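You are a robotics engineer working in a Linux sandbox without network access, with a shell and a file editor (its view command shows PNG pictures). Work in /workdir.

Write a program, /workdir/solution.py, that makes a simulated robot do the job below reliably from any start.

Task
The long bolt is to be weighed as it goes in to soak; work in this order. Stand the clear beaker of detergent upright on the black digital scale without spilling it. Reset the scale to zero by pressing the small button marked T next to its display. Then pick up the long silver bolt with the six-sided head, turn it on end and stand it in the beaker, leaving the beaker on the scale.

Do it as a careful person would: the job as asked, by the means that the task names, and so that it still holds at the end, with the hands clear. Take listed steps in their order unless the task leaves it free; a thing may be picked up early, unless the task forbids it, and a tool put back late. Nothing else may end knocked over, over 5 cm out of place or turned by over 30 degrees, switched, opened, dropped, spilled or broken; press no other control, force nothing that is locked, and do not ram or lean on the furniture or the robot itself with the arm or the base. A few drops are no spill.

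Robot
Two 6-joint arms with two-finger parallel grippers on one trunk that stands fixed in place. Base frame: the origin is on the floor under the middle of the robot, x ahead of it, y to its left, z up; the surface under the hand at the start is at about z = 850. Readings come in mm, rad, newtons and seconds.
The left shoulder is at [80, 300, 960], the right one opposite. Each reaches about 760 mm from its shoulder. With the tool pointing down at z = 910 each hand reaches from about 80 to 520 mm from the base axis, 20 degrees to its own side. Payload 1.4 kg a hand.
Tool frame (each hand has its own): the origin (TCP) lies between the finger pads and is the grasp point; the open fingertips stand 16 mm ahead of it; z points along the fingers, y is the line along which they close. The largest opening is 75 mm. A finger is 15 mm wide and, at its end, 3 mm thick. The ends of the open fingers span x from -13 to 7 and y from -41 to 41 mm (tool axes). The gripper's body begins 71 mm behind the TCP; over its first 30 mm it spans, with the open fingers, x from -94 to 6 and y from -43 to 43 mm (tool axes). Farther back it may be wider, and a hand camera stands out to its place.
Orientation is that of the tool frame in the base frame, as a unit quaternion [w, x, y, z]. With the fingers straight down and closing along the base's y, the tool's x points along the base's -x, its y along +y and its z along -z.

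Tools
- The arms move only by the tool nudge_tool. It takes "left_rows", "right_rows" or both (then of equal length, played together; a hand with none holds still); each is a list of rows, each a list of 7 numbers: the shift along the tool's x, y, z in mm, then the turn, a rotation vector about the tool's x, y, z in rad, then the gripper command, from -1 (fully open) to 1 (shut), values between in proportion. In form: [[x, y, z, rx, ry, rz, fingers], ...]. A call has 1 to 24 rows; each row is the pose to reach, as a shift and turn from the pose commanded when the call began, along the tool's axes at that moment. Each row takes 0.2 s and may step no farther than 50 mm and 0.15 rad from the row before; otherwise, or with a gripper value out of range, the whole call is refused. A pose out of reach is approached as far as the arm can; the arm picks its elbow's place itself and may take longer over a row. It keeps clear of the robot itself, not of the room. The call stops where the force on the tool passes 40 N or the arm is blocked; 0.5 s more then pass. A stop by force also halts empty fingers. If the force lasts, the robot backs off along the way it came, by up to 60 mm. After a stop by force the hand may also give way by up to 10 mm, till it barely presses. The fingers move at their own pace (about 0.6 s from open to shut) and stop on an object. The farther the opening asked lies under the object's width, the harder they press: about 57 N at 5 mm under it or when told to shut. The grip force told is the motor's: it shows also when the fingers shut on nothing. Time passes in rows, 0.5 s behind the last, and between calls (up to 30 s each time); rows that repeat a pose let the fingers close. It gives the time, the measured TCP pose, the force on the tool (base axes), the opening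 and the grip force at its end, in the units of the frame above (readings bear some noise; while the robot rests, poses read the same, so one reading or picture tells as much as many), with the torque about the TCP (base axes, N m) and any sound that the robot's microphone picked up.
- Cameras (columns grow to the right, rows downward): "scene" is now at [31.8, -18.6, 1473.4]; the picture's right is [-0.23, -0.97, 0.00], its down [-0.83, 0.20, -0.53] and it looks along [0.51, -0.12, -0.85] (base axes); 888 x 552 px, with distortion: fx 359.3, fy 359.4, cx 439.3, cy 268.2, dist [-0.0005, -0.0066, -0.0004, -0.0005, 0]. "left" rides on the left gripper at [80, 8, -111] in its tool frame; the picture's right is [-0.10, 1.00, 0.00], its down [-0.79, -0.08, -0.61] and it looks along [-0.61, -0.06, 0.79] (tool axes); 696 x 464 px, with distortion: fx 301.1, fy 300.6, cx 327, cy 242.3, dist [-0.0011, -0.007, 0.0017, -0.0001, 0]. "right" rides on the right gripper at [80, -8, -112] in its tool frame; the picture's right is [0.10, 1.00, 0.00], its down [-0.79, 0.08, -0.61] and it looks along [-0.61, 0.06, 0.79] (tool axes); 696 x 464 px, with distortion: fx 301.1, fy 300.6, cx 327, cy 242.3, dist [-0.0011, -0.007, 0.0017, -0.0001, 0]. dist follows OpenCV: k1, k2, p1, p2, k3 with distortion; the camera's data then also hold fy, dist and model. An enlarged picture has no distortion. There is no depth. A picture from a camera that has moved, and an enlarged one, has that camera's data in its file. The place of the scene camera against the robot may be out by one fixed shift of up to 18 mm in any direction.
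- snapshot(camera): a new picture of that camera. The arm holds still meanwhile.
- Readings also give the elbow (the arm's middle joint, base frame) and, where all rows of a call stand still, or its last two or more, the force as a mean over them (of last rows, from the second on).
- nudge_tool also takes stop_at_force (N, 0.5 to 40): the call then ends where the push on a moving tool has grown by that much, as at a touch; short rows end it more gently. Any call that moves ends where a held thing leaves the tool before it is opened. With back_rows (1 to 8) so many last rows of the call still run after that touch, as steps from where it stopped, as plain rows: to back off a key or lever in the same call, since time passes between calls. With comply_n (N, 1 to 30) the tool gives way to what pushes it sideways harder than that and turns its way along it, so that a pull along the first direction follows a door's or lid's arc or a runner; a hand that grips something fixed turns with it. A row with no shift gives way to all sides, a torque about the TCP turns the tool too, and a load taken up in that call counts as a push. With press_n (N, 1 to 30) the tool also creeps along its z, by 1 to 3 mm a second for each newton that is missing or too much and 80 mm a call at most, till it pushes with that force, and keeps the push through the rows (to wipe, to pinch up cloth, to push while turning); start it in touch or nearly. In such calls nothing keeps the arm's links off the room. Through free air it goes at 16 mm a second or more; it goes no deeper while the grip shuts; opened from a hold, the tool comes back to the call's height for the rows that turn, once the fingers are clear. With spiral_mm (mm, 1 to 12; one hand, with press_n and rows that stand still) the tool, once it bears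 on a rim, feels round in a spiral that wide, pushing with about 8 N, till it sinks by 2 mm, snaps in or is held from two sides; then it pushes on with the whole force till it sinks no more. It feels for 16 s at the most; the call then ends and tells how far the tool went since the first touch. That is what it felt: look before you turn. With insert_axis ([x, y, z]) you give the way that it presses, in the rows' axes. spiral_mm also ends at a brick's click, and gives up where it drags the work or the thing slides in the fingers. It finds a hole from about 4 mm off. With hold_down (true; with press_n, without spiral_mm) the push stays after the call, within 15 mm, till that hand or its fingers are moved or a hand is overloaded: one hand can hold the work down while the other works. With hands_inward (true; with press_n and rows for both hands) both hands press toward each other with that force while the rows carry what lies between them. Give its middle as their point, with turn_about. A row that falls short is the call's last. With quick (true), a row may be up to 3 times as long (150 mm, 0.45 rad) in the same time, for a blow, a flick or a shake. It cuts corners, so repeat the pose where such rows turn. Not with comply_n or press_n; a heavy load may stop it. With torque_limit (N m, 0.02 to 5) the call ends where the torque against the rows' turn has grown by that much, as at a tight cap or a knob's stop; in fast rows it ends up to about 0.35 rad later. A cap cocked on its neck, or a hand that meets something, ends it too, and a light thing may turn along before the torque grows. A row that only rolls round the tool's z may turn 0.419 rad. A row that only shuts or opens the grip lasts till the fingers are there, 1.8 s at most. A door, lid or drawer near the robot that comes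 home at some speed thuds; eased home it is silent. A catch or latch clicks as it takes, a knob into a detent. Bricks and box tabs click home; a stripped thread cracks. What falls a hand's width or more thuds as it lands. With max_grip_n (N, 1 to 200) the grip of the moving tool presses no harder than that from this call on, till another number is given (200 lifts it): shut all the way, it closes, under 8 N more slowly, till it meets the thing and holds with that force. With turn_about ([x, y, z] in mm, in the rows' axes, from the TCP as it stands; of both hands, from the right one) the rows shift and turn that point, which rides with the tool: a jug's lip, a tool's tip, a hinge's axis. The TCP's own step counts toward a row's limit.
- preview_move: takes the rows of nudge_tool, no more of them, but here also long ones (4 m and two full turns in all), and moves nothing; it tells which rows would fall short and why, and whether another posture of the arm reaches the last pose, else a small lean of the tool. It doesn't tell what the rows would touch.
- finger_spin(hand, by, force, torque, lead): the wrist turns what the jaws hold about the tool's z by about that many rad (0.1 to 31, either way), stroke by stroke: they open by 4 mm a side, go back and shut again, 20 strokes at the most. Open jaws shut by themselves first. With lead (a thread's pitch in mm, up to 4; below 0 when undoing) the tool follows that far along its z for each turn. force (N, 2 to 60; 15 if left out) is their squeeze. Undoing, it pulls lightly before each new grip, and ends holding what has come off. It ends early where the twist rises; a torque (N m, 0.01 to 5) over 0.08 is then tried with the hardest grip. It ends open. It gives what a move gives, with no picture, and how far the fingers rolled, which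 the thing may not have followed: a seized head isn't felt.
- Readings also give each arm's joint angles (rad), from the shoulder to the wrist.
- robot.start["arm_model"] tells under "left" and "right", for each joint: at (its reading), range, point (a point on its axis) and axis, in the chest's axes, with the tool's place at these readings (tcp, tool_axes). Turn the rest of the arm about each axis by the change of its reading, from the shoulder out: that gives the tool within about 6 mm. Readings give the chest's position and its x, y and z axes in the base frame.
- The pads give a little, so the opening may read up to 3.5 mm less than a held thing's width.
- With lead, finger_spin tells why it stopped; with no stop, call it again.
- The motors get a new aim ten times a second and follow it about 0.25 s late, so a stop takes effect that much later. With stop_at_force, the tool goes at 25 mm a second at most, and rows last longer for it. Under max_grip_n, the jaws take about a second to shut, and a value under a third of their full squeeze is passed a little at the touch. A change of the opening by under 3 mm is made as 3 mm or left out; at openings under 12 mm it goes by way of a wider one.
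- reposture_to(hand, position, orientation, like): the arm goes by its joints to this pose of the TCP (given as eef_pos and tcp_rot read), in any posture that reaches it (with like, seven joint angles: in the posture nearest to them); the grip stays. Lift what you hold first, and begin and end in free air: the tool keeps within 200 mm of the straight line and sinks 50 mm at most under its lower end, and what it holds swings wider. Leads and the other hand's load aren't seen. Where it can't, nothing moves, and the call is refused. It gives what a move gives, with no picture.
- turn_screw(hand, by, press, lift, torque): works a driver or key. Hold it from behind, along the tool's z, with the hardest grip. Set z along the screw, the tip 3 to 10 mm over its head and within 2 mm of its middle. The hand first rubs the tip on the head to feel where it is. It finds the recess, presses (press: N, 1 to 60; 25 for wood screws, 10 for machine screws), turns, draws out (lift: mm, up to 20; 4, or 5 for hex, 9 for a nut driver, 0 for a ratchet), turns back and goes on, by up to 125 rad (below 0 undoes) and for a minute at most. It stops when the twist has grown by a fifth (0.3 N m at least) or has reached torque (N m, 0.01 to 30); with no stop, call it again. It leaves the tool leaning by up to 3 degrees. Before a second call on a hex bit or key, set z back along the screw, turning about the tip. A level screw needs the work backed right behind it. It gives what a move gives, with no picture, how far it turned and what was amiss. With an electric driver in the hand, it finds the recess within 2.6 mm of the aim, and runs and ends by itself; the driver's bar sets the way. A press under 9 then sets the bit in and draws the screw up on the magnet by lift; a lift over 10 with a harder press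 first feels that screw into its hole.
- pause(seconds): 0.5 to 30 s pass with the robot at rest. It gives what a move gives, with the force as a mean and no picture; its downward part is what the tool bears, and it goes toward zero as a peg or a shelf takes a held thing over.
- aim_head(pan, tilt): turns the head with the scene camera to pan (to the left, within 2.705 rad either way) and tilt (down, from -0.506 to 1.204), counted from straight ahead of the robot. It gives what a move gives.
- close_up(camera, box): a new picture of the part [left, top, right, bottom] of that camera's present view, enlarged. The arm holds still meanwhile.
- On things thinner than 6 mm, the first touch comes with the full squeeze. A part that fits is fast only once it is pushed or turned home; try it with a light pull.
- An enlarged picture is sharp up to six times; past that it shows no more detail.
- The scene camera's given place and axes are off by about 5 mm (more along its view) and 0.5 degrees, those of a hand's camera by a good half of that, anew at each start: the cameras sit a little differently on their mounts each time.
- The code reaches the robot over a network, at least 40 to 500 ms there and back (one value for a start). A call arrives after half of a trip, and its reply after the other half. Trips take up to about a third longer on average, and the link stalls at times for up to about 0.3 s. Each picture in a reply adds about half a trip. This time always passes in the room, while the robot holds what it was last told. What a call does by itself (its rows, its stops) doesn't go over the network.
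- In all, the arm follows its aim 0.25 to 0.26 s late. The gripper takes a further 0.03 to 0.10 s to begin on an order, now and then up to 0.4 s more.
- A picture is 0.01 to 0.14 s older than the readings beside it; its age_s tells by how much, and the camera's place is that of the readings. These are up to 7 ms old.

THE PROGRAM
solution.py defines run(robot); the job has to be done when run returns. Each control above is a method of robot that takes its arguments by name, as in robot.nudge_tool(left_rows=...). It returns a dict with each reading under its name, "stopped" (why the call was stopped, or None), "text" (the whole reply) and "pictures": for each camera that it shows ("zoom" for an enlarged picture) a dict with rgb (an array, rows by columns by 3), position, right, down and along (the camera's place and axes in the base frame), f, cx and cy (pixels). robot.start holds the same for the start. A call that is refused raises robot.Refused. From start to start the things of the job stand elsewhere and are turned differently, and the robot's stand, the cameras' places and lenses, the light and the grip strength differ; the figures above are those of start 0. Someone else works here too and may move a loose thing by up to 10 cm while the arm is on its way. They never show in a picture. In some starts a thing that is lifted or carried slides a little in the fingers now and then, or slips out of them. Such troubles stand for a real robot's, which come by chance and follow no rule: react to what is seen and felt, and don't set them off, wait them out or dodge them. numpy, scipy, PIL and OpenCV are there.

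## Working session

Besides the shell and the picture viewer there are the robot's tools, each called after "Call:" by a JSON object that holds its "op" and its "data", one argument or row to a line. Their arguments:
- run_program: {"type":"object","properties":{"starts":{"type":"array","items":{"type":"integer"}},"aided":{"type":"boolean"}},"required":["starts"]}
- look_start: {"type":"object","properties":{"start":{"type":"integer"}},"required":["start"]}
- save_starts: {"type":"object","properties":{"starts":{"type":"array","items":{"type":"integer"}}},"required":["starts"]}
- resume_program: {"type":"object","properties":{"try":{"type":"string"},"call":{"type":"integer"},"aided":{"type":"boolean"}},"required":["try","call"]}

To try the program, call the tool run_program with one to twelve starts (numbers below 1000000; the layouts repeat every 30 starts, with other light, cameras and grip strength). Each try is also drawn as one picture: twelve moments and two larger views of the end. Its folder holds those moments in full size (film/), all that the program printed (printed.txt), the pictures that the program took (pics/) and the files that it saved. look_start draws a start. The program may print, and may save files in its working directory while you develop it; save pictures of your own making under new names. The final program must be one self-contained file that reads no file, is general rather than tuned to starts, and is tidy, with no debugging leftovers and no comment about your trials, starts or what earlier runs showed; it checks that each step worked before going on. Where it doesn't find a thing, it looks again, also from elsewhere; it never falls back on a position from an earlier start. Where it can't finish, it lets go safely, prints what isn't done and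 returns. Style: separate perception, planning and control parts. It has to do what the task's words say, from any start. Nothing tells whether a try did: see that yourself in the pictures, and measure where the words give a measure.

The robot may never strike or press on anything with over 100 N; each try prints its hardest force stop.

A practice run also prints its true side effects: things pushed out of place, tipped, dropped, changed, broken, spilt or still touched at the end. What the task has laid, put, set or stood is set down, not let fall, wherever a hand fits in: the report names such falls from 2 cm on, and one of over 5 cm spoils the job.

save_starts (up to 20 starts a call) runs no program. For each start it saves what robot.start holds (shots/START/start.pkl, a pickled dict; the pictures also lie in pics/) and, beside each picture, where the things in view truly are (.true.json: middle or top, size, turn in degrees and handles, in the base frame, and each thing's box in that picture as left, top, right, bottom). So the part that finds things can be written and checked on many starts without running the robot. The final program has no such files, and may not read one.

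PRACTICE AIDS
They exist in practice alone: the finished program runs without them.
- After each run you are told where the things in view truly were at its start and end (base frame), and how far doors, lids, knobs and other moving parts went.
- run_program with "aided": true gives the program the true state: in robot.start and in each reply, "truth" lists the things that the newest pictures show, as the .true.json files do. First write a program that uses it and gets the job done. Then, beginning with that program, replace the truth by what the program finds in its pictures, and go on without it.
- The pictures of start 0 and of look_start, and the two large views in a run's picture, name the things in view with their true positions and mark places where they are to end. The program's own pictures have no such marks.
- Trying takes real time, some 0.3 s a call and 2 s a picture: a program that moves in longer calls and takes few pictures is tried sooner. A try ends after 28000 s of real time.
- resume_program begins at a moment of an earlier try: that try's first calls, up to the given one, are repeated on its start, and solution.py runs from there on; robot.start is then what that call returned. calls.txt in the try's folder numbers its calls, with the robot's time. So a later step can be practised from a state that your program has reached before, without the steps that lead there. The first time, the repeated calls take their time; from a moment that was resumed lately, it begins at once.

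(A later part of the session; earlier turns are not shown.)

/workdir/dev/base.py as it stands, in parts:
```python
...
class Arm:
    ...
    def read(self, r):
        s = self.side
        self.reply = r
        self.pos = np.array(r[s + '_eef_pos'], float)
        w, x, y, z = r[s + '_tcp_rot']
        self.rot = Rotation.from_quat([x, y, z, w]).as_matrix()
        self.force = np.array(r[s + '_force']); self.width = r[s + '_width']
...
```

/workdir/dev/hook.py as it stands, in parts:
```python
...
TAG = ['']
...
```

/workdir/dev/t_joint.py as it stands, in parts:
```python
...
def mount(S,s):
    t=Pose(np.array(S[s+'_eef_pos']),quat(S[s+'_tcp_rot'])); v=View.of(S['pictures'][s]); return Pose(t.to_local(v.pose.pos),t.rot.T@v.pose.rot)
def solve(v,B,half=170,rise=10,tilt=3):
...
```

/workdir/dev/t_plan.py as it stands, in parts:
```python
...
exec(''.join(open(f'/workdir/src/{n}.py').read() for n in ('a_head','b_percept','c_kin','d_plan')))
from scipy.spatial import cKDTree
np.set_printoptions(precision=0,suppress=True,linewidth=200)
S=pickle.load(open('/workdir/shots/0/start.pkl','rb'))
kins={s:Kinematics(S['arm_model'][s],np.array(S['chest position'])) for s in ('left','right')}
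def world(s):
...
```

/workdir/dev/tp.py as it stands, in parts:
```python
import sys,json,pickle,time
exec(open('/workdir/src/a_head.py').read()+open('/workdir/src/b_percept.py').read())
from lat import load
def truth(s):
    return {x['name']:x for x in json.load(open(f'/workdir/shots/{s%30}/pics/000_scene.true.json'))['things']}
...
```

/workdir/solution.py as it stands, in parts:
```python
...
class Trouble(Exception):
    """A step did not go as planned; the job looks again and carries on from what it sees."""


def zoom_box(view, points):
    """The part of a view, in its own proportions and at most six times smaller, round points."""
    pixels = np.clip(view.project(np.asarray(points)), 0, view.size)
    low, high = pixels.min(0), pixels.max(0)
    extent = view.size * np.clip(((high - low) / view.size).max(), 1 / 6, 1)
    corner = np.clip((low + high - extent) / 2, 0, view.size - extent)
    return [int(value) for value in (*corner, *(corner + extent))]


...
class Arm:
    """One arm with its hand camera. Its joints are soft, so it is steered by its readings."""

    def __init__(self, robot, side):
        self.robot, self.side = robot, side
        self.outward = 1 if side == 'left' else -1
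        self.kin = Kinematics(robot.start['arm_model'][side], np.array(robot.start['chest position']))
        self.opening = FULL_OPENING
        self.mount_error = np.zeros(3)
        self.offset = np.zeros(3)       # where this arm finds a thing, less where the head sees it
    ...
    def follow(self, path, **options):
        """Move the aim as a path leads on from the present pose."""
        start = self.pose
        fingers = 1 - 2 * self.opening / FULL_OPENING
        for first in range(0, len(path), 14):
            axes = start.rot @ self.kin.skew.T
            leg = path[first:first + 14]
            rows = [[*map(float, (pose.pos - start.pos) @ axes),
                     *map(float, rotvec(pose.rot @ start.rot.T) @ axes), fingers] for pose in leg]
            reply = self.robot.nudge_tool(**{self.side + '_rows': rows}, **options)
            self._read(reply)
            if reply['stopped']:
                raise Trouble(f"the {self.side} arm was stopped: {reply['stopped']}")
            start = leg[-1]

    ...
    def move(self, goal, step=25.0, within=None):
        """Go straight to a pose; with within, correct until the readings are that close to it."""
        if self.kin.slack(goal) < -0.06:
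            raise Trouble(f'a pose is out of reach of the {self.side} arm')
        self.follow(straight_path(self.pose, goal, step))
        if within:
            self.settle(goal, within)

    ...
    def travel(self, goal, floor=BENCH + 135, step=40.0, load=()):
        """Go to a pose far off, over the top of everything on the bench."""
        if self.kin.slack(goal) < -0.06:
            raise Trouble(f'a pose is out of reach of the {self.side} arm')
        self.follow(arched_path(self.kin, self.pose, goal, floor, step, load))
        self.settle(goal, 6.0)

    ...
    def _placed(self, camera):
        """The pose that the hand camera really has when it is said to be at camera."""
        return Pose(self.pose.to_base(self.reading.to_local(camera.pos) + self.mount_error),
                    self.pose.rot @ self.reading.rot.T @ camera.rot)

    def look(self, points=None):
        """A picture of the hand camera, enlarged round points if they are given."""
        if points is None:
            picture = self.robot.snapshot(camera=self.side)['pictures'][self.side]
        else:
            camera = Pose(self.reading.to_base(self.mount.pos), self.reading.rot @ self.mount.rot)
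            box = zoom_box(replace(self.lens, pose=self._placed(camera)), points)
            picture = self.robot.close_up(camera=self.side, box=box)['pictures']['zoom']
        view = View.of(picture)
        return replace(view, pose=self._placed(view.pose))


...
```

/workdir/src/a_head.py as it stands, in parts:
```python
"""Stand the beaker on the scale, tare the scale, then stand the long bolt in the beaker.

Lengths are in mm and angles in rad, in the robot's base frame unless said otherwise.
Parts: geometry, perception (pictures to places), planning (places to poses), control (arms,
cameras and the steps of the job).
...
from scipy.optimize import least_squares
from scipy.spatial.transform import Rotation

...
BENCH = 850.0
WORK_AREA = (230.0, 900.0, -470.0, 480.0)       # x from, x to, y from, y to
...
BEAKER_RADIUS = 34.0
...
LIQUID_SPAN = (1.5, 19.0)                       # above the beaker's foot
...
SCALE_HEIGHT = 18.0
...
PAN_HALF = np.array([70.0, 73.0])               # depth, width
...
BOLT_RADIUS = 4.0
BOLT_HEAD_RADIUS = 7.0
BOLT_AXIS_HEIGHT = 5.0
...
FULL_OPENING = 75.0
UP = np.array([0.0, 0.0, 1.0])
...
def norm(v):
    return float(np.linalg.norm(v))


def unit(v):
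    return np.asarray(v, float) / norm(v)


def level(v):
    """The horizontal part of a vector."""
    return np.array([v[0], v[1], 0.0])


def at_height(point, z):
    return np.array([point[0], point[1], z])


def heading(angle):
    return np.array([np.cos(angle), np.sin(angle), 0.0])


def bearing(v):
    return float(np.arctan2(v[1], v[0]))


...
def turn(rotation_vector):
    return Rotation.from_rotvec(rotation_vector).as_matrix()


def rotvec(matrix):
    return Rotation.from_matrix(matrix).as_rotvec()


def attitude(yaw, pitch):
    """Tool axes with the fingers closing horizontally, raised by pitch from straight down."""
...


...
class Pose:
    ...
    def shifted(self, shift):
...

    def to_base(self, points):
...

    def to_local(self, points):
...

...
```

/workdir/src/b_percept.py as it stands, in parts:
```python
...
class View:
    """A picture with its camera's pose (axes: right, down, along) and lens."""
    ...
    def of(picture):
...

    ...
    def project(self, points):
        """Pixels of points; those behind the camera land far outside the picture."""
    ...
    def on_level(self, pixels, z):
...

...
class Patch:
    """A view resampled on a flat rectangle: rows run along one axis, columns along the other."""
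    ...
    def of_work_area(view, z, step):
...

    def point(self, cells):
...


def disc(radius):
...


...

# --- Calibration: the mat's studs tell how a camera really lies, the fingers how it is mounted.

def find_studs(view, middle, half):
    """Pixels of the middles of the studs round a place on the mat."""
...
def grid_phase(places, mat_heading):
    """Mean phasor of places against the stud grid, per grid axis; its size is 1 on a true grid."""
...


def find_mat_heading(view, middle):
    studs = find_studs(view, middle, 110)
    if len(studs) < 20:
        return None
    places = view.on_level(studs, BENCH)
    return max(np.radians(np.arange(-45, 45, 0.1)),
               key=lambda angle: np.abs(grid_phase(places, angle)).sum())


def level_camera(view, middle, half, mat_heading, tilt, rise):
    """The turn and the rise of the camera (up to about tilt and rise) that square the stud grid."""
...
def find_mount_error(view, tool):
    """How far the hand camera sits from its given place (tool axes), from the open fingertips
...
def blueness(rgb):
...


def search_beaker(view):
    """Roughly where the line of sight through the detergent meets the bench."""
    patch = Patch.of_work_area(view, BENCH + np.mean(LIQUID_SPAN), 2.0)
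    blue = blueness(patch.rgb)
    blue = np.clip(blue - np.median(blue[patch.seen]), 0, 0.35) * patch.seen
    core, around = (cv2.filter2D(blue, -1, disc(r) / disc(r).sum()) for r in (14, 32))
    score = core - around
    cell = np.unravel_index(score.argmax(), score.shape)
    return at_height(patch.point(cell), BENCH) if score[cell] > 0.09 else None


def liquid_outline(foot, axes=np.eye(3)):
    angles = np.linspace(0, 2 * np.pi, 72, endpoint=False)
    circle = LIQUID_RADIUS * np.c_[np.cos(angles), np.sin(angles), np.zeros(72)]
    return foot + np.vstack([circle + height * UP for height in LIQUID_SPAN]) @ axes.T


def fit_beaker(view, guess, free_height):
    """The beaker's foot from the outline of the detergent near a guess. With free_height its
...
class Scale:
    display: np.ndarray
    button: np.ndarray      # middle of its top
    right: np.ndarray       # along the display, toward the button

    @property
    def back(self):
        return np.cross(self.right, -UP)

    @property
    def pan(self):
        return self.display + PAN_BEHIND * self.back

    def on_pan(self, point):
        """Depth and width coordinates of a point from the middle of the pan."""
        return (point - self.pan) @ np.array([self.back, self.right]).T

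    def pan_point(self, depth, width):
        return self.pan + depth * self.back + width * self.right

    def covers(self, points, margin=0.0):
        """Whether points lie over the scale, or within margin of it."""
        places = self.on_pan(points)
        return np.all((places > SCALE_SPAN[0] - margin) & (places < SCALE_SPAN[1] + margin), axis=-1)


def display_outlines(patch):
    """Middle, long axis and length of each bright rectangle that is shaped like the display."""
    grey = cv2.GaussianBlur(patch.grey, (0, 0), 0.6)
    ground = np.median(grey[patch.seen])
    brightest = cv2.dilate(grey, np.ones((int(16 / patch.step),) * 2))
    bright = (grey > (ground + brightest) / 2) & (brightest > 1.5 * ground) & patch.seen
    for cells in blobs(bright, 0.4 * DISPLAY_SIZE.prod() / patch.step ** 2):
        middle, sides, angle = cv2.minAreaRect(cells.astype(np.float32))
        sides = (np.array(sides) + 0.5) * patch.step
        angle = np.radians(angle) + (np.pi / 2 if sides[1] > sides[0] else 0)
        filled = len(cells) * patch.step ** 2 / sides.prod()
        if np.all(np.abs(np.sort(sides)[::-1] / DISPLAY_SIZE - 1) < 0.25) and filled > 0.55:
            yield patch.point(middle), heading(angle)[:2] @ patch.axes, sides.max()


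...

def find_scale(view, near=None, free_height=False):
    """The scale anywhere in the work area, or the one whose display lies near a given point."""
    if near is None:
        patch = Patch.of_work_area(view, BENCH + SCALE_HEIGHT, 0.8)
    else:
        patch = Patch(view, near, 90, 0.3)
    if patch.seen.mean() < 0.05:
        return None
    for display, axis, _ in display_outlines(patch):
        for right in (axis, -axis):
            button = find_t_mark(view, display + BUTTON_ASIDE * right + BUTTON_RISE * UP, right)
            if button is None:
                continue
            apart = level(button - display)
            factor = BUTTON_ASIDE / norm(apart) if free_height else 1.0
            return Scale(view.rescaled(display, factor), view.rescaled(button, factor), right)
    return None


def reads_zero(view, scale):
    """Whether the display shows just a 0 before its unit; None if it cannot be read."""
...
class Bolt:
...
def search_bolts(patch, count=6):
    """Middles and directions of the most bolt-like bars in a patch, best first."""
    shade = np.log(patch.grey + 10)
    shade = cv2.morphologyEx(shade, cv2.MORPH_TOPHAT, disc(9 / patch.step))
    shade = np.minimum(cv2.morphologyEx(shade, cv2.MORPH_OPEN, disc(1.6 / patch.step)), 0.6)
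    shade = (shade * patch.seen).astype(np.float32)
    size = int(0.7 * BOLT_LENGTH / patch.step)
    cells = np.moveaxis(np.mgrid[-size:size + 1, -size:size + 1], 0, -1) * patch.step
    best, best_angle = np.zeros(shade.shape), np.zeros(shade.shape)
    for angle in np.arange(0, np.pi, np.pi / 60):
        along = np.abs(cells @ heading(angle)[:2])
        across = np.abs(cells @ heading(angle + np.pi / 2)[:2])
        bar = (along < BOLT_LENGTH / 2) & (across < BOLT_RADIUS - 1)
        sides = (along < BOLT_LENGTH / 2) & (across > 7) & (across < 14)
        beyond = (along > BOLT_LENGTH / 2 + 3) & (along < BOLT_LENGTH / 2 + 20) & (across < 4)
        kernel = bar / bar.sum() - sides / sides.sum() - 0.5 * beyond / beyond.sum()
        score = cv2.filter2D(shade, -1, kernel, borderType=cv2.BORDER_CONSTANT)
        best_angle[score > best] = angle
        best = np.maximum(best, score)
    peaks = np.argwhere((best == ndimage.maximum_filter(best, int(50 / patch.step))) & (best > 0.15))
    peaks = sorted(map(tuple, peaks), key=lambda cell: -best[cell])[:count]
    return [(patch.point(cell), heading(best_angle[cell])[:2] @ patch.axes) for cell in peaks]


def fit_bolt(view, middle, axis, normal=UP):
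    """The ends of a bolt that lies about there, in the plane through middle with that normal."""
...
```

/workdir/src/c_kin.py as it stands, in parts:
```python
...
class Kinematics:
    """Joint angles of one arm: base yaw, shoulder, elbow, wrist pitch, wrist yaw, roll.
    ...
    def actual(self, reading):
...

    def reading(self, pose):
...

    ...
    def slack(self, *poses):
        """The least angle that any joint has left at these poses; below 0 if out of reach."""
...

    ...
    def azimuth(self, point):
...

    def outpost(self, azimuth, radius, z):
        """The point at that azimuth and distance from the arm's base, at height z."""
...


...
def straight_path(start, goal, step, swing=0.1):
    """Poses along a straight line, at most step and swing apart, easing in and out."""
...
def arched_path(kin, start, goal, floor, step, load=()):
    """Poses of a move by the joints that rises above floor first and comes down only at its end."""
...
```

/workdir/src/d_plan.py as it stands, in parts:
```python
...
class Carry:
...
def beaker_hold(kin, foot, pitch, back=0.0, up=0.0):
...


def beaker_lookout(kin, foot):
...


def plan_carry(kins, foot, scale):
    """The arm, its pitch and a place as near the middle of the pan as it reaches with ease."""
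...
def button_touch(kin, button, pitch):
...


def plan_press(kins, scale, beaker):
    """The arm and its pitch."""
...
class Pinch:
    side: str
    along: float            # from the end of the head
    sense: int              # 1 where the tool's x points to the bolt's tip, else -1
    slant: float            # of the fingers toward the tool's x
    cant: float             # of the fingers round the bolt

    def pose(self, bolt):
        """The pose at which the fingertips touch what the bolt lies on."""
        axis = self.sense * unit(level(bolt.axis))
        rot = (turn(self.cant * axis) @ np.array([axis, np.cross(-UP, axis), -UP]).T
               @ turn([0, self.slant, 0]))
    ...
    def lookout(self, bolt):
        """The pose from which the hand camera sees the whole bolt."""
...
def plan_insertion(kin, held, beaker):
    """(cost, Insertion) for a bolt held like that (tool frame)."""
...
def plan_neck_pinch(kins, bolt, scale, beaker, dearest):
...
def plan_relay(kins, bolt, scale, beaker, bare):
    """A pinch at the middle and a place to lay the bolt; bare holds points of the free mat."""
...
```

```bash
cd /workdir; cat > src/e_arm.py <<'E'


# ---------------------------------------------------------------------------------------------
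# Control
# ---------------------------------------------------------------------------------------------

class Trouble(Exception):
    """A step did not go as planned; the job looks again and carries on from what it sees."""


def need(thing, complaint):
    if thing is None or thing is False:
        raise Trouble(complaint)
    return thing


def zoom_box(view, points):
    """The part of a view, in its own proportions and at most six times smaller, round points."""
    pixels = np.clip(view.project(np.asarray(points)), 0, view.size)
    low, high = pixels.min(0), pixels.max(0)
    extent = view.size * np.clip(((high - low) / view.size).max(), 1 / 6, 1)
    corner = np.clip((low + high - extent) / 2, 0, view.size - extent)
    return [int(value) for value in (*corner, *(corner + extent))]


def square(middle, half):
    return middle + np.array([[1, 1, 0], [1, -1, 0], [-1, 1, 0], [-1, -1, 0]]) * half


class Arm:
    """One arm with its hand camera. Its joints are soft, so it is steered by its readings."""

    CREEP = 4.0

    def __init__(self, robot, side):
        self.robot, self.side = robot, side
        self.outward = 1 if side == 'left' else -1
        self.kin = Kinematics(robot.start['arm_model'][side], np.array(robot.start['chest position']))
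        self.opening = FULL_OPENING
        self.mount_error = np.zeros(3)
        self._read(robot.start)
        self.lens = View.of(robot.start['pictures'][side])
        self.mount = Pose(self.reading.to_local(self.lens.pose.pos),
                          self.reading.rot.T @ self.lens.pose.rot)

    def _read(self, reply):
        w, x, y, z = reply[self.side + '_tcp_rot']
        self.reading = Pose(np.array(reply[self.side + '_eef_pos'], float),
                            Rotation.from_quat([x, y, z, w]).as_matrix())
        self.width = reply[self.side + '_width']

    @property
    def pose(self):
        return self.kin.actual(self.reading)

    def follow(self, path, **options):
        """Move the aim as a path leads on from the present pose."""
        start, *aims = [self.kin.reading(pose) for pose in (self.pose, *path)]
        fingers = 1 - 2 * self.opening / FULL_OPENING
        for leg in np.array_split(aims, (len(aims) + 15) // 16):
            rows = [[*map(float, start.to_local(aim.pos)),
                     *map(float, rotvec(start.rot.T @ aim.rot)), fingers] for aim in leg]
            try:
                reply = self.robot.nudge_tool(**{self.side + '_rows': rows}, **options)
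            except self.robot.Refused as refusal:
                raise Trouble(f'a move of the {self.side} arm was refused: {refusal}') from None
            self._read(reply)
            if reply['stopped']:
                raise Trouble(f"the {self.side} arm was stopped: {reply['stopped']}")
            start = leg[-1]

    def shift(self, shift, step=15.0):
        self.follow(straight_path(self.pose, self.pose.shifted(shift), step))

    def move(self, goal, step=25.0, within=None):
        """Go straight to a pose; with within, correct until the readings are that close to it."""
        need(bool(self.kin.slack(goal) > -0.06), f'a pose is out of reach of the {self.side} arm')
        self.follow(straight_path(self.pose, goal, step))
        if within:
            self.settle(goal, within)

    def settle(self, goal, within):
        for _ in range(6):
            if norm(goal.pos - self.pose.pos) < within:
                break
            self.follow(straight_path(self.pose, goal, 10.0))

    def travel(self, goal, floor=BENCH + 135, step=40.0, load=()):
        """Go to a pose far off, over the top of everything on the bench."""
        need(bool(self.kin.slack(goal) > -0.06), f'a pose is out of reach of the {self.side} arm')
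        self.follow(arched_path(self.kin, self.pose, goal, floor, step, load))
        self.settle(goal, 6.0)

    def feel(self, goal, way=-UP, ease=False):
        """Creep on until the hand stalls on something, which is expected at goal. With ease, take
        the push off again. Tells how far short of goal it stalled."""
        lag = 0.0
        for _ in range(40):
            before = self.pose.pos
            ahead = (goal.pos - before) @ way
            if ahead < -16:
                break
            if lag > (6 if ahead < 8 else 20):
                if ease:
                    self.shift(-0.8 * lag * way)
                return ahead
            self.shift(self.CREEP * way + 0.5 * (goal.pos - before - ahead * way))
            moved = (self.pose.pos - before) @ way
            lag = lag + self.CREEP - moved if moved < 0.45 * self.CREEP else 0.0
        raise Trouble(f'the {self.side} hand met nothing where it should have')

    def park(self):
        yaw = self.outward * 0.35
        goal = Pose(self.kin.outpost(yaw, 340, BENCH + 300), attitude(yaw, 1.5))
        if norm(goal.pos - self.pose.pos) > 40:
            self.travel(goal)

    def grip(self, opening, force=200):
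        self.opening = opening
        self.follow([self.pose] * 2, max_grip_n=force)

    def _placed(self, camera):
        """The pose that the hand camera really has when it is said to be at camera."""
        return Pose(self.pose.to_base(self.reading.to_local(camera.pos) + self.mount_error),
                    self.pose.rot @ self.reading.rot.T @ camera.rot)

    def look(self, points=None):
        """A picture of the hand camera, enlarged round points if they are given."""
        if points is None:
            picture = self.robot.snapshot(camera=self.side)['pictures'][self.side]
        else:
            camera = Pose(self.reading.to_base(self.mount.pos), self.reading.rot @ self.mount.rot)
            box = zoom_box(replace(self.lens, pose=self._placed(camera)), points)
            picture = self.robot.close_up(camera=self.side, box=box)['pictures']['zoom']
        view = View.of(picture)
        return replace(view, pose=self._placed(view.pose))

    def calibrate_camera(self):
        """With the hand parked, its open fingertips show against the wall."""
        view = self.look(self.pose.to_base([[5, 55, 30], [5, -55, 30], [-15, 55, 0], [-15, -55, 0]]))
        error = find_mount_error(view, self.pose)
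        if error is not None:
            self.mount_error += error

    def calibrate_joints(self, scale, aside):
        """Face the scale and learn from the mat and the display where the hand really is."""
        yaw = self.kin.azimuth(scale.display)
        self.travel(Pose(self.kin.outpost(yaw + aside, 425, BENCH + 155), attitude(yaw, 0.35)))
        view = self.look()
        levelling = level_camera(view, view.pose.pos + 140 * heading(yaw), 170, scale.mat_heading,
                                 np.radians(7.5), 14)
        if levelling is None:
            return False
        swing, rise = levelling
        tcp = view.pose.pos + rise * UP + swing @ (self.pose.pos - view.pose.pos)
        self.kin.calibrate(self.reading, Pose(tcp, swing @ self.pose.rot))
        seen = find_scale(self.look(square(scale.display, 110)), scale.display)
        if seen is None or norm(seen.button - scale.button) > 55:
            return False
        self.kin.trim += level(scale.button - seen.button)
        return True


class Head:
    """The scene camera. Where it does not find a thing, it turns and looks again."""

    AIMS = [(0.0, 0.9), (0.4, 0.95), (-0.4, 0.95), (0.0, 1.15), (0.0, 0.65)]

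    def __init__(self, robot):
        self.robot = robot
        self.skew, self.rise = np.eye(3), 0.0
        self.aimed, self.lens = None, None

    def _placed(self, view):
        return replace(view, pose=Pose(view.pose.pos + self.rise * UP, view.pose.rot @ self.skew))

    def aim(self, pan, tilt):
        if self.aimed != (pan, tilt):
            self.robot.aim_head(pan=pan, tilt=tilt)
            self.aimed = (pan, tilt)
            self.lens = View.of(self.robot.snapshot(camera='scene')['pictures']['scene'])

    def look(self, points):
        box = zoom_box(self._placed(self.lens), points)
        return self._placed(View.of(self.robot.close_up(camera='scene', box=box)['pictures']['zoom']))

    def overview(self):
        x0, x1, y0, y1 = WORK_AREA
        return self.look(list(itertools.product((x0 + 40, x1), (y0 + 40, y1 - 40), (BENCH,))))

    def _search(self, attempt, name):
        for aim in self.AIMS:
            self.aim(*aim)
            found = attempt()
            if found is not None:
                return found
        raise Trouble(f'{name} is not to be seen')

    def calibrate(self):
        def attempt():
            middle = np.array([500.0, 0.0, BENCH])
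            view = self.look(square(middle, 150))
            mat_heading = find_mat_heading(view, middle)
            if mat_heading is None:
                return None
            levelling = level_camera(view, middle, 160, mat_heading, np.radians(1.5), 30)
            return levelling and (view.pose.rot, *levelling)

        axes, swing, rise = self._search(attempt, 'the mat')
        self.skew, self.rise = self.skew @ axes.T @ swing @ axes, self.rise + rise

    def see_scale(self, display):
        """The scale near where it was, and whether it reads zero."""
        view = self.look(square(display, 95))
        scale = find_scale(view, display)
        return scale and replace(scale, zero=reads_zero(view, scale))

    def locate_scale(self, before=None):
        def attempt():
            scale = before and self.see_scale(before.display)
            if scale is None:
                rough = [display for display, _ in display_outlines(
                    Patch.of_work_area(self.overview(), BENCH + SCALE_HEIGHT, 0.8))]
                scale = next(filter(None, map(self.see_scale, rough[:5])), None)
            return scale

        return self._search(attempt, 'the scale')

    def locate_beaker(self, scale):
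        def attempt():
            overview = self.overview()
            for foot in search_beakers(overview):
                raised = overview.on_level(overview.project(foot), scale.pan[2])[0]
                foot = raised if scale.covers(raised) else foot
                foot = fit_beaker(self.look(square(foot + 20 * UP, 85)), foot, False)
                if foot is not None:
                    return foot
            return None

        return self._search(attempt, 'the beaker')

    def locate_bolt(self):
        def attempt():
            patch = Patch.of_work_area(self.overview(), BENCH + BOLT_AXIS_HEIGHT, 1.5)
            for middle, axis in search_bolts(patch):
                bolt = fit_bolt(self.look(square(middle, 100)), middle, axis)
                if bolt is not None:
                    return bolt
            return None

        return self._search(attempt, 'the bolt')

    def bare_mat(self, bolt):
        """Points of the mat that are free but for the bolt, ready for distance queries."""
        view = self.look(square(np.array([420.0, 0.0, BENCH]), [170, 370, 0]))
        studs = view.on_level(find_studs(view, [420.0, 0.0], [170, 400]), BENCH)
        return cKDTree(np.vstack([studs, np.linspace(bolt.head, bolt.tip, 6)]))
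E
cat > src/f_job.py <<'E'


class Job:
    """Looks at how things stand, does the next missing step, and looks again."""

    def __init__(self, robot):
        self.head = Head(robot)
        self.arms = {side: Arm(robot, side) for side in ('left', 'right')}
        self.kins = {side: arm.kin for side, arm in self.arms.items()}
        self.uncalibrated = list(self.arms.values())
        self.scale = self.beaker = None
        self.placed = self.tared = self.released = self.done = False

    def missing(self):
        steps = [(self.placed, 'standing the beaker on the scale'), (self.tared, 'zeroing the scale'),
                 (self.done, 'standing the bolt in the beaker')]
        return [name for finished, name in steps if not finished]

    def clear_hands(self):
        for arm in self.arms.values():
            if arm.pose.pos[2] < BENCH + 70:
                arm.shift(45 * UP)
            arm.opening = FULL_OPENING
            arm.park()

    def calibrate(self):
        self.head.calibrate()
        self.scale = self.head.locate_scale(self.scale)
        while self.uncalibrated:
            arm, scale = self.uncalibrated[0], self.scale
            arm.calibrate_camera()
            learnt = any(arm.calibrate_joints(scale, arm.outward * aside)
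                         for aside in (0.0, -0.25, 0.25))
            arm.park()
            self.scale = self.head.locate_scale(scale)
            need(learnt and norm(self.scale.button - scale.button) < 5,
                 f'the {arm.side} hand could not take its bearings')
            self.uncalibrated.pop(0)

    def advance(self):
        self.clear_hands()
        if self.uncalibrated:
            self.calibrate()
        else:
            self.scale = self.head.locate_scale(self.scale)
        self.beaker = self.head.locate_beaker(self.scale)
        self.placed = self.scale.carries(self.beaker)
        if not self.placed:
            self.tared = False
            self.move_beaker()
        elif not self.tared:
            self.press_tare()
        elif self.released and self.bolt_stands():
            self.done = True
        else:
            self.released = False
            self.move_bolt()

    # --- The beaker

    def move_beaker(self):
        carry = need(plan_carry(self.kins, self.beaker, self.scale),
                     'no arm reaches both the beaker and the pan')
        arm = self.arms[carry.side]
        try:
            foot = self.take_beaker(arm, carry.pitch)
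            try:
                self.carry_beaker(arm, carry)
            except Trouble:
                if arm.width > BEAKER_RADIUS:
                    self.lower_beaker(arm, foot, carry.pitch)
                raise
        finally:
            if arm.opening < FULL_OPENING:
                arm.grip(FULL_OPENING)
            arm.shift(-(STAND_OFF + 10) * unit(level(arm.pose.rot[:, 2])) + 8 * UP)

    def sight_beaker(self, arm, foot):
        view = arm.look(square(foot + 10 * UP, 70))
        return fit_beaker(view, foot, True)

    def take_beaker(self, arm, pitch):
        """Close in on the beaker by sight and grip it. Tells where its foot stands."""
        kin = arm.kin
        arm.travel(beaker_lookout(kin, self.beaker))
        foot = need(self.sight_beaker(arm, self.beaker), 'the beaker is no longer where it was')
        need(norm(foot - self.beaker) < 25, 'the beaker has been moved')
        foot = (foot + at_height(foot, self.beaker[2])) / 2
        for _ in range(4):
            arm.move(beaker_hold(kin, foot, pitch, back=STAND_OFF), within=2.5)
            seen = need(self.sight_beaker(arm, foot), 'the beaker is no longer where it was')
            need(norm(seen - foot) < 20, 'the beaker has been moved')
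            sideways = arm.pose.rot[:, 1]
            foot = (foot + seen) / 2 + sideways * ((seen - foot) @ sideways) / 2
            if abs(arm.pose.to_local(foot + GRIP_HEIGHT * UP)[1]) < 2.0:
                break
        arm.move(beaker_hold(kin, foot, pitch), step=8.0, within=4.0)
        arm.grip(0.0, force=25)
        need(abs(arm.width - 2 * BEAKER_RADIUS + 1) < 6, 'the fingers missed the beaker')
        return foot

    def carry_beaker(self, arm, carry):
        kin = arm.kin
        held = arm.pose
        spot = self.scale.pan_point(carry.depth, carry.width)
        above = beaker_hold(kin, spot, carry.pitch, up=CARRY_HEIGHT)
        arm.move(Pose(at_height(held.pos, above.pos[2]), held.rot), step=8.0, within=4.0)
        TAG[0] = 'lifted'; arm.look()
        arm.move(above, step=14.0, within=3.0)
        TAG[0] = 'above'; arm.look(); self.head.look(square(spot, 150)); TAG[0] = ''
        self.lower_beaker(arm, spot, carry.pitch)

    def lower_beaker(self, arm, spot, pitch):
        goal = beaker_hold(arm.kin, spot, pitch)
        arm.move(Pose(at_height(goal.pos, arm.pose.pos[2]), goal.rot), step=14.0)
        arm.feel(goal, ease=True)

    # --- The tare button

    def press_tare(self):
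        side, pitch = need(plan_press(self.kins, self.scale, self.beaker),
                           'no arm reaches the tare button')
        arm, scale = self.arms[side], self.scale

        def look_from(height):
            arm.move(button_touch(arm.kin, scale.button, pitch).shifted(height * UP), within=2.5)
            view = arm.look(square(scale.display + 25 * scale.right, 70))
            seen = need(find_scale(view, scale.display, free_height=True),
                        'the hand camera lost sight of the scale')
            return replace(seen, zero=reads_zero(view, seen))

        arm.grip(0.0, force=20)
        arm.travel(button_touch(arm.kin, scale.button, pitch).shifted(50 * UP))
        scale = look_from(50)
        for extra in (2.0, 8.0, 14.0):
            scale = look_from(20)
            touch = button_touch(arm.kin, scale.button, pitch)
            arm.settle(touch.shifted(20 * UP), 2.5)
            arm.feel(touch)
            arm.shift(-extra * UP)
            arm.shift((extra + 25) * UP)
            scale = look_from(50)
            if scale.zero:
                self.tared = True
                return
        raise Trouble('the scale does not read zero after the press')

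    # --- The bolt

    def move_bolt(self):
        bolt = self.head.locate_bolt()
        setting = (self.kins, bolt, self.scale, self.beaker)
        pinch = plan_neck_pinch(*setting, dearest=5.0)
        if pinch is None:
            relay = plan_relay(*setting, self.head.bare_mat(bolt))
            if relay is not None:
                self.relay_bolt(bolt, *relay)
                return
            pinch = need(plan_neck_pinch(*setting, dearest=np.inf), 'no hand can take the bolt')
        arm = self.arms[pinch.side]
        bolt = self.take_bolt(pinch, bolt)
        try:
            self.insert_bolt(arm, pinch.held(bolt))
        except Trouble:
            if arm.width > BOLT_RADIUS / 2:
                self.lay_bolt(pinch, bolt)
            raise

    def take_bolt(self, pinch, bolt):
        """Pinch the bolt and lift it. Tells where it lay."""
        arm = self.arms[pinch.side]
        arm.travel(pinch.lookout(bolt))
        view = arm.look()
        near = search_bolts(Patch(view, bolt.middle, 100, 1.5), count=2)
        seen = need(next(filter(None, (fit_bolt(view, *bar) for bar in near)), None),
                    'the bolt is no longer where it was')
        need(max(norm(seen.head - bolt.head), norm(seen.tip - bolt.tip)) < 20,
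             'the bolt has been moved')
        pose = pinch.pose(seen)
        arm.opening = PINCH_OPENING
        arm.move(pose.shifted(22 * UP), within=2.5)
        need(bool(arm.feel(pose) < 8), 'the fingers landed on something')
        arm.grip(0.0)
        if not BOLT_RADIUS / 2 < arm.width < 2 * BOLT_HEAD_RADIUS + 1:
            arm.grip(PINCH_OPENING)
            raise Trouble('the fingers missed the bolt')
        arm.move(pose.shifted(45 * UP), step=10.0)
        return seen

    def lay_bolt(self, pinch, place):
        arm, pose = self.arms[pinch.side], pinch.pose(place)
        held = pinch.held(place)
        arm.travel(pose.shifted(30 * UP), floor=BENCH + 30, step=25.0, load=(held.head, held.tip))
        arm.feel(pose, ease=True)
        arm.grip(PINCH_OPENING)
        arm.shift(45 * UP)

    def relay_bolt(self, bolt, pinch, place):
        self.take_bolt(pinch, bolt)
        self.lay_bolt(pinch, place)

    def insert_bolt(self, arm, held):
        kin, load = arm.kin, (held.head, held.tip)
        insertion = need(plan_insertion(kin, held, self.beaker)[1], 'the beaker is out of reach')
        yaw = kin.azimuth(self.beaker)
        show = Pose(kin.outpost(yaw, 400, insertion.hover.pos[2]),
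                    turn([0, 0, -0.35 * arm.outward]) @ insertion.hover.rot)
        arm.travel(show, floor=BENCH + 45, step=25.0, load=load)
        TAG[0] = 'show'; self.head.look(square(arm.pose.to_base(held.middle), 90)); arm.look()
        arm.move(insertion.hover, within=4.0)
        TAG[0] = 'hover'; self.head.look(square(self.beaker + 100 * UP, 130))
        way = unit(insertion.seated.pos - insertion.hover.pos)
        arm.move(insertion.seated.shifted(-22 * way), step=10.0)
        arm.feel(insertion.seated, way, ease=True)
        TAG[0] = 'seated'; self.head.look(square(self.beaker + 50 * UP, 130)); TAG[0] = ''
        arm.grip(FULL_OPENING)
        self.released = True
        arm.shift(50 * UP - 15 * heading(yaw))
        arm.shift(-70 * heading(yaw) + 15 * UP, step=25.0)

    def bolt_stands(self):
        TAG[0] = 'final'; self.head.look(square(self.beaker + 50 * UP, 100))
        return self.scale.zero is False


def run(robot):
    job = Job(robot)
    troubles = []
    while not job.done and len(troubles) < 8:
        try:
            job.advance()
        except Trouble as trouble:
            troubles.append(trouble)
            print(f'Looking again: {trouble}.')
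    if not job.done:
        job.clear_hands()
        print('Not done: ' + ', '.join(job.missing()) + '.')
E
python - <<'E'
a=open('src/a_head.py').read()
a=a.replace("from scipy.spatial.transform","from scipy.spatial import cKDTree\nfrom scipy.spatial.transform")
open('src/a_head.py','w').write(a)
b=open('src/b_percept.py').read()
old=b[b.index("def search_beaker(view):"):b.index("def liquid_outline")]
new='''def search_beakers(view):
    """Roughly where the lines of sight through round blue things meet the bench, best first."""
    patch = Patch.of_work_area(view, BENCH + np.mean(LIQUID_SPAN), 2.0)
    blue = blueness(patch.rgb)
    blue = np.clip(blue - np.median(blue[patch.seen]), 0, 0.35) * patch.seen
    core, around = (cv2.filter2D(blue, -1, disc(r) / disc(r).sum()) for r in (14, 32))
    return [at_height(patch.point(cell), BENCH) for cell in summits(core - around, 40, 0.07)[:3]]


'''
b=b.replace(old,new)
b=b.replace('''# --- Calibration: the mat''','''def summits(score, spacing, least):
    """Cells of the local maxima of a score that exceed least, highest first."""
    cells = np.argwhere((score == ndimage.maximum_filter(score, spacing)) & (score > least))
    return sorted(map(tuple, cells), key=lambda cell: -score[cell])


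# --- Calibration: the mat''')
b=b.replace('''    peaks = np.argwhere((best == ndimage.maximum_filter(best, int(50 / patch.step))) & (best > 0.15))
    peaks = sorted(map(tuple, peaks), key=lambda cell: -best[cell])[:count]
''','''    peaks = summits(best, int(50 / patch.step), 0.15)[:count]
''')
b=b.replace('''    right: np.ndarray       # along the display, toward the button

''','''    right: np.ndarray       # along the display, toward the button
    zero: bool = None       # whether it reads zero, if that is known

    @property
    def mat_heading(self):
        """The scale stands square on the mat."""
        return bearing(self.back)

''')
b=b.replace('''    def covers(self''','''    def carries(self, foot):
        """Whether a beaker with its foot there stands on the pan."""
        return bool(np.all(np.abs(self.on_pan(foot)) < PAN_HALF - BEAKER_RADIUS + 8))

    def covers(self''')
b=b.replace('''"""Middle, long axis and length of each''','''"""Middle and long axis of each''').replace("@ patch.axes, sides.max()","@ patch.axes").replace("for display, axis, _ in display_outlines","for display, axis in display_outlines")
old=b[b.index("def find_scale(view"):b.index("    if patch.seen.mean() < 0.05:")]
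b=b.replace(old,'''def find_scale(view, near, free_height=False):
    """The scale whose display lies near a point. With free_height its distance comes from its
    apparent size, else its display is taken to lie as high as that point."""
    patch = Patch(view, near, 90, 0.3)
''')
open('src/b_percept.py','w').write(b)
E
grep -n "mat_heading" src/*.py
```

```text
src/b_percept.py:128:def grid_phase(places, mat_heading):
src/b_percept.py:130:    along = places @ turn([0, 0, mat_heading])[:, :2]
src/b_percept.py:134:def find_mat_heading(view, middle):
src/b_percept.py:143:def level_camera(view, middle, half, mat_heading, tilt, rise):
src/b_percept.py:156:                          key=lambda c: np.abs(grid_phase(places(c), mat_heading)).sum()))
src/b_percept.py:157:    change = np.r_[change, np.angle(grid_phase(places(change), mat_heading)) / (2 * np.pi)]
src/b_percept.py:160:        steps = places(c) @ turn([0, 0, mat_heading])[:, :2] / STUD_PITCH - c[4:]
src/b_percept.py:272:    def mat_heading(self):
src/e_arm.py:150:        levelling = level_camera(view, view.pose.pos + 140 * heading(yaw), 170, scale.mat_heading,
src/e_arm.py:203:            mat_heading = find_mat_heading(view, middle)
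src/e_arm.py:204:            if mat_heading is None:
src/e_arm.py:206:            levelling = level_camera(view, middle, 160, mat_heading, np.radians(1.5), 30)
```

```bash
cd /workdir; python - <<'E'
b=open('src/b_percept.py').read()
b=b.replace('''    @property
    def mat_heading(self):
        """The scale stands square on the mat."""
        return bearing(self.back)

''','')
b=b.replace('''def find_mat_heading(view, middle):
''','''def find_mat_heading(view, middle):
    """The turn of the stud grid; one within the camera's own error counts as none."""
''')
b=b.replace('''    return max(np.radians(np.arange(-45, 45, 0.1)),
               key=lambda angle: np.abs(grid_phase(places, angle)).sum())
''','''    angle = max(np.radians(np.arange(-45, 45, 0.1)),
                key=lambda angle: np.abs(grid_phase(places, angle)).sum())
    return angle if abs(angle) > np.radians(2.5) else 0.0
''')
open('src/b_percept.py','w').write(b)
e=open('src/e_arm.py').read()
e=e.replace("def calibrate_joints(self, scale, aside):","def calibrate_joints(self, scale, mat_heading, aside):").replace("170, scale.mat_heading,","170, mat_heading,")
e=e.replace('''            mat_heading = find_mat_heading(view, middle)
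            if mat_heading is None:
                return None
            levelling = level_camera(view, middle, 160, mat_heading, np.radians(1.5), 30)
''','''            self.mat_heading = find_mat_heading(view, middle)
            if self.mat_heading is None:
                return None
            levelling = level_camera(view, middle, 160, self.mat_heading, np.radians(2), 30)
''').replace("        self.aimed, self.lens = None, None\n","        self.aimed = self.lens = self.mat_heading = None\n")
open('src/e_arm.py','w').write(e)
f=open('src/f_job.py').read()
f=f.replace("arm.calibrate_joints(scale, arm.outward * aside)","arm.calibrate_joints(scale, self.head.mat_heading, arm.outward * aside)")
f=f[:f.index("def run(robot)")]+'''def run(robot):
    job = Job(robot)
    for _ in range(ROUNDS):
        try:
            job.advance()
        except Trouble as trouble:
            print(f'Looking again: {trouble}.')
        if job.done:
            return
    job.clear_hands()
    print('Not done: ' + ', '.join(job.missing()) + '.')
'''
f=f.replace("\n\nclass Job:","\n\nROUNDS = 8\n\n\nclass Job:")
open('src/f_job.py','w').write(f)
E
cat > dev/hook.py <<'E'


# ---- development hooks
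import pickle, time, traceback
np.set_printoptions(precision=1, suppress=True, linewidth=220)
LOG = []
def log(*a):
    LOG.append(' '.join(str(x) for x in a))
SHORT = {'cup of bath detergent': 'cup', 'long hex bolt': 'bolt', 'small digital scale': 'scale'}
class Spy:
    def __init__(self, robot):
        self._r = robot; self.start = robot.start; self.Refused = robot.Refused; self.truth = {}; self.n = 0; self.t = 0
        self._take(robot.start)
    def _take(self, r):
        for t in r.get('truth') or []:
            old = self.truth.get(t['name'])
            if t['name'] in SHORT and (old is None or old['centre'] != t['centre'] or old.get('tilt') != t.get('tilt')):
                log('      TRUTH', SHORT[t['name']], t['centre'], 'yaw', t.get('yaw'), 'tilt', t.get('tilt'), t.get('foot_top_z'))
            self.truth[t['name']] = t
        self.t = r.get('time', self.t)
    def __getattr__(self, name):
        def call(**k):
            r = getattr(self._r, name)(**k); self.n += 1
            if name == 'nudge_tool':
                s = 'left' if 'left_rows' in k else 'right'
                extra = [l for l in r['text'].split('\n') if l.strip() and not l.startswith(('left', 'right', 'time', 'chest', 'head'))]
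                a = ARMS[s]; w, x, y, z = r[s + '_tcp_rot']; p = a.kin.actual(Pose(np.array(r[s + '_eef_pos'], float), Rotation.from_quat([x, y, z, w]).as_matrix()))
                who = [f.name for f in traceback.extract_stack()[::-1][2:7] if f.name not in ('wrapped', 'advance', 'run', '_run')][:3]
                log(f"   #{self.n} {r['time']} {s[0]} {len(k[s + '_rows'])}r", p.pos, f"p{np.degrees(np.arccos(-p.rot[2, 2])):.0f}", 'F', np.array(r[s + '_force']), 'w', r[s + '_width'], r[s + '_grip_force'], '<'.join(who), r['stopped'] or '', extra or '')
            self._take(r)
            return r
        return call
SPY = None; ARMS = {}
def _dump(kind, v, arm=None):
    tag = TAG[0] or [f.name for f in traceback.extract_stack()[::-1][2:6] if f.name not in ('attempt', '_search', 'wrapped', '<genexpr>')][0]
    d = dict(kind=kind, rgb=v.rgb.astype(np.uint8), pos=v.pose.pos, rot=v.pose.rot, focal=v.focal, centre=v.centre, dist=v.dist, truth=dict(SPY.truth), tag=tag,
             arms={s: (a.pose.pos, a.pose.rot, a.width) for s, a in ARMS.items()})
    if arm: d.update(tcp=arm.pose.pos, tool=arm.pose.rot)
    log(f'   v{SPY.n:03d}', kind, tag)
    if DUMP: pickle.dump(d, open(f'v{SPY.n:03d}.pkl', 'wb'))
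TAG = ['']; DUMP = True
_al, _hl, _ai = Arm.look, Head.look, Arm.__init__
def _alook(self, *a, **k):
    v = _al(self, *a, **k); _dump(self.side, v, self); return v
def _hlook(self, *a, **k):
    v = _hl(self, *a, **k); _dump('scene', v); return v
def _ainit(self, robot, side):
    _ai(self, robot, side); ARMS[side] = self
Arm.look, Head.look, Arm.__init__ = _alook, _hlook, _ainit
def _show(x):
    if isinstance(x, Scale): return f'Scale(btn {x.button} zero {x.zero})'
    if isinstance(x, Bolt): return f'Bolt(mid {x.middle} yaw {np.degrees(bearing(x.axis)):.0f} len {norm(x.tip - x.head):.0f} axis {x.axis * 100})'
    if isinstance(x, Pinch): return f'Pinch({x.side} at {x.along} s{x.sense} a{np.degrees(x.slant):.0f} b{np.degrees(x.cant):.0f})'
    if isinstance(x, Carry): return f'Carry({x.side} p{np.degrees(x.pitch):.0f} {x.depth:.0f} {x.width:.0f})'
    if isinstance(x, tuple): return '(' + ', '.join(map(_show, x)) + ')'
    if isinstance(x, np.ndarray) and x.shape == (3, 3): return f'rot{np.degrees(rotvec(x))}'
    if isinstance(x, float): return f'{x:.2f}'
    return str(x)
def _watch(name):
    f = globals()[name]
    def wrapped(*a, **k):
        r = f(*a, **k); log(' =', name, _show(r)); return r
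    globals()[name] = wrapped
for _n in ('find_mount_error', 'level_camera', 'find_scale', 'reads_zero', 'fit_beaker', 'fit_bolt', 'plan_carry', 'plan_press', 'plan_neck_pinch', 'plan_relay', 'find_held_bolt', 'bolt_in_beaker'):
    if _n in globals(): _watch(_n)
_print = print
def print(*a):
    log('PRINT', *a); _print(f'[{SPY.t}]', *a)
_run = run
def run(robot):
    global SPY
    SPY = Spy(robot)
    try:
        _run(SPY)
        _print('end', SPY.t, SPY.n)
    finally:
        for s, a in ARMS.items(): log(s, 'bend', np.degrees(a.kin.bend), 'trim', a.kin.trim, 'mount', a.mount_error)
        open('log.txt', 'w').write('\n'.join(LOG) + '\n')
E
cat > mk.sh <<'E'
#!/bin/sh
cd /workdir
cat src/a_head.py src/b_percept.py src/c_kin.py src/d_plan.py src/e_arm.py src/f_job.py > solution.py
[ "$1" = final ] || cat dev/hook.py >> solution.py
python -c "import ast;ast.parse(open('solution.py').read())" && python -m pyflakes solution.py 2>/dev/null
E
chmod +x mk.sh; ./mk.sh; python -c "import solution"
```

```text
(no output)
```

Call:
{"op": "run_program", "data": {
  "starts": [3],
  "aided": true
}}

```text
start 3: the program ran to its end; ended at 224 s after 209 calls; force stops 0; side effects: none; picture: runs/007_start3/film.png
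truly, at the start (base frame, mm): cup of bath detergent middle [448.0, 102.0, 897.0], turned -70.0 degrees; small digital scale pan top [678.0, 20.0, 868.0], turned -90.0 degrees; small digital scale tare button middle [574.0, -35.0, 869.0], slid to -0.0 (shut 0.0, open 2.0); long hex bolt middle [411.0, -99.0, 856.0], turned 102.0 degrees; face gear middle [505.0, -310.0, 857.0], turned -90.0 degrees; scorched armature middle [420.0, -500.0, 871.0], turned -90.0 degrees; new armature middle [495.0, -500.0, 871.0], turned -90.0 degrees; ball bearing started in its seat middle [625.0, -350.0, 872.0], slid to 0.0 (shut 0.0, open 6.0); motor end shield middle [625.0, -350.0, 860.0], turned -90.0 degrees; grease brush middle [345.0, -520.0, 858.0], turned -90.0 degrees; crank gear in the case middle [664.0, 456.0, 917.0], turned to -0.0 degrees (shut 0.0, open 360.0); hammer gear case middle [720.0, 356.0, 894.0], turned -67.0 degrees; fuse test key middle [621.0, -556.0, 880.0], slid to -0.0 (shut 0.0, open 2.0); small digital scale middle [660.0, 20.0, 859.0], turned -90.0 degrees; hammer plug middle [637.0, 616.0, 866.0], turned -60.0 degrees; cartridge fuse middle [610.0, -639.0, 855.0], turned -90.0 degrees
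truly, at the end (base frame, mm): cup of bath detergent middle [681.0, 18.0, 915.0], turned -68.0 degrees; small digital scale pan top [678.0, 20.0, 868.0], turned -90.0 degrees; small digital scale tare button middle [574.0, -35.0, 869.0], slid to -0.0 (shut 0.0, open 2.0); long hex bolt middle [411.0, -99.0, 856.0], turned 102.0 degrees; scorched armature middle [420.0, -500.0, 871.0], turned -90.0 degrees; new armature middle [495.0, -500.0, 871.0], turned -90.0 degrees; grease brush middle [345.0, -520.0, 858.0], turned -90.0 degrees; face gear middle [505.0, -310.0, 857.0], turned -90.0 degrees; crank gear in the case middle [664.0, 456.0, 917.0], turned to -0.0 degrees (shut 0.0, open 360.0); ball bearing started in its seat middle [625.0, -350.0, 872.0], slid to 0.0 (shut 0.0, open 6.0); motor end shield middle [625.0, -350.0, 860.0], turned -90.0 degrees; fuse test key middle [621.0, -556.0, 880.0], slid to -0.0 (shut 0.0, open 2.0); hammer gear case middle [720.0, 356.0, 894.0], turned -67.0 degrees; hammer plug middle [637.0, 616.0, 866.0], turned -60.0 degrees; cartridge fuse middle [610.0, -639.0, 855.0], turned -90.0 degrees; press ram middle [790.0, -270.0, 1042.0], slid to 0.0 (shut 0.0, open 32.0)
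truly, parts that move: small digital scale tare button slides from 0 (shut) to 2 (open) mm: -0 at the start, -0 to -0 on the way, -0 at the end; ball bearing started in its seat slides from 0 (shut) to 6 (open) mm: 0 at the start, 0 to 0 on the way, 0 at the end; crank gear in the case turns from 0 (shut) to 360 (open) degrees: -0 at the start, -0 to -0 on the way, -0 at the end; fuse test key slides from 0 (shut) to 2 (open) mm: -0 at the start, -0 to -0 on the way, -0 at the end; hammer armature turns from 0 (shut) to 360 (open) degrees: -0 at the start, -0 to -0 on the way, -0 at the end; armature tester switch turns from -9 (shut) to 9 (open) degrees: -9 at the start, -9 to -9 on the way, -9 at the end; press ram slides from 0 (shut) to 32 (open) mm: 0 at the start, 0 to 0 on the way, 0 at the end; bit case lid turns from 0 (shut) to 170 (open) degrees: -0 at the start, -0 to -0 on the way, -0 at the end
[112.5] Looking again: the beaker is not to be seen.
[130.7] Looking again: the beaker is not to be seen.
[149.1] Looking again: the beaker is not to be seen.
[167.5] Looking again: the beaker is not to be seen.
[185.9] Looking again: the beaker is not to be seen.
[204.1] Looking again: the beaker is not to be seen.
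[222.4] Looking again: the beaker is not to be seen.
[222.4] Not done: standing the beaker on the scale, zeroing the scale, standing the bolt in the beaker.
end 222.4 209
```

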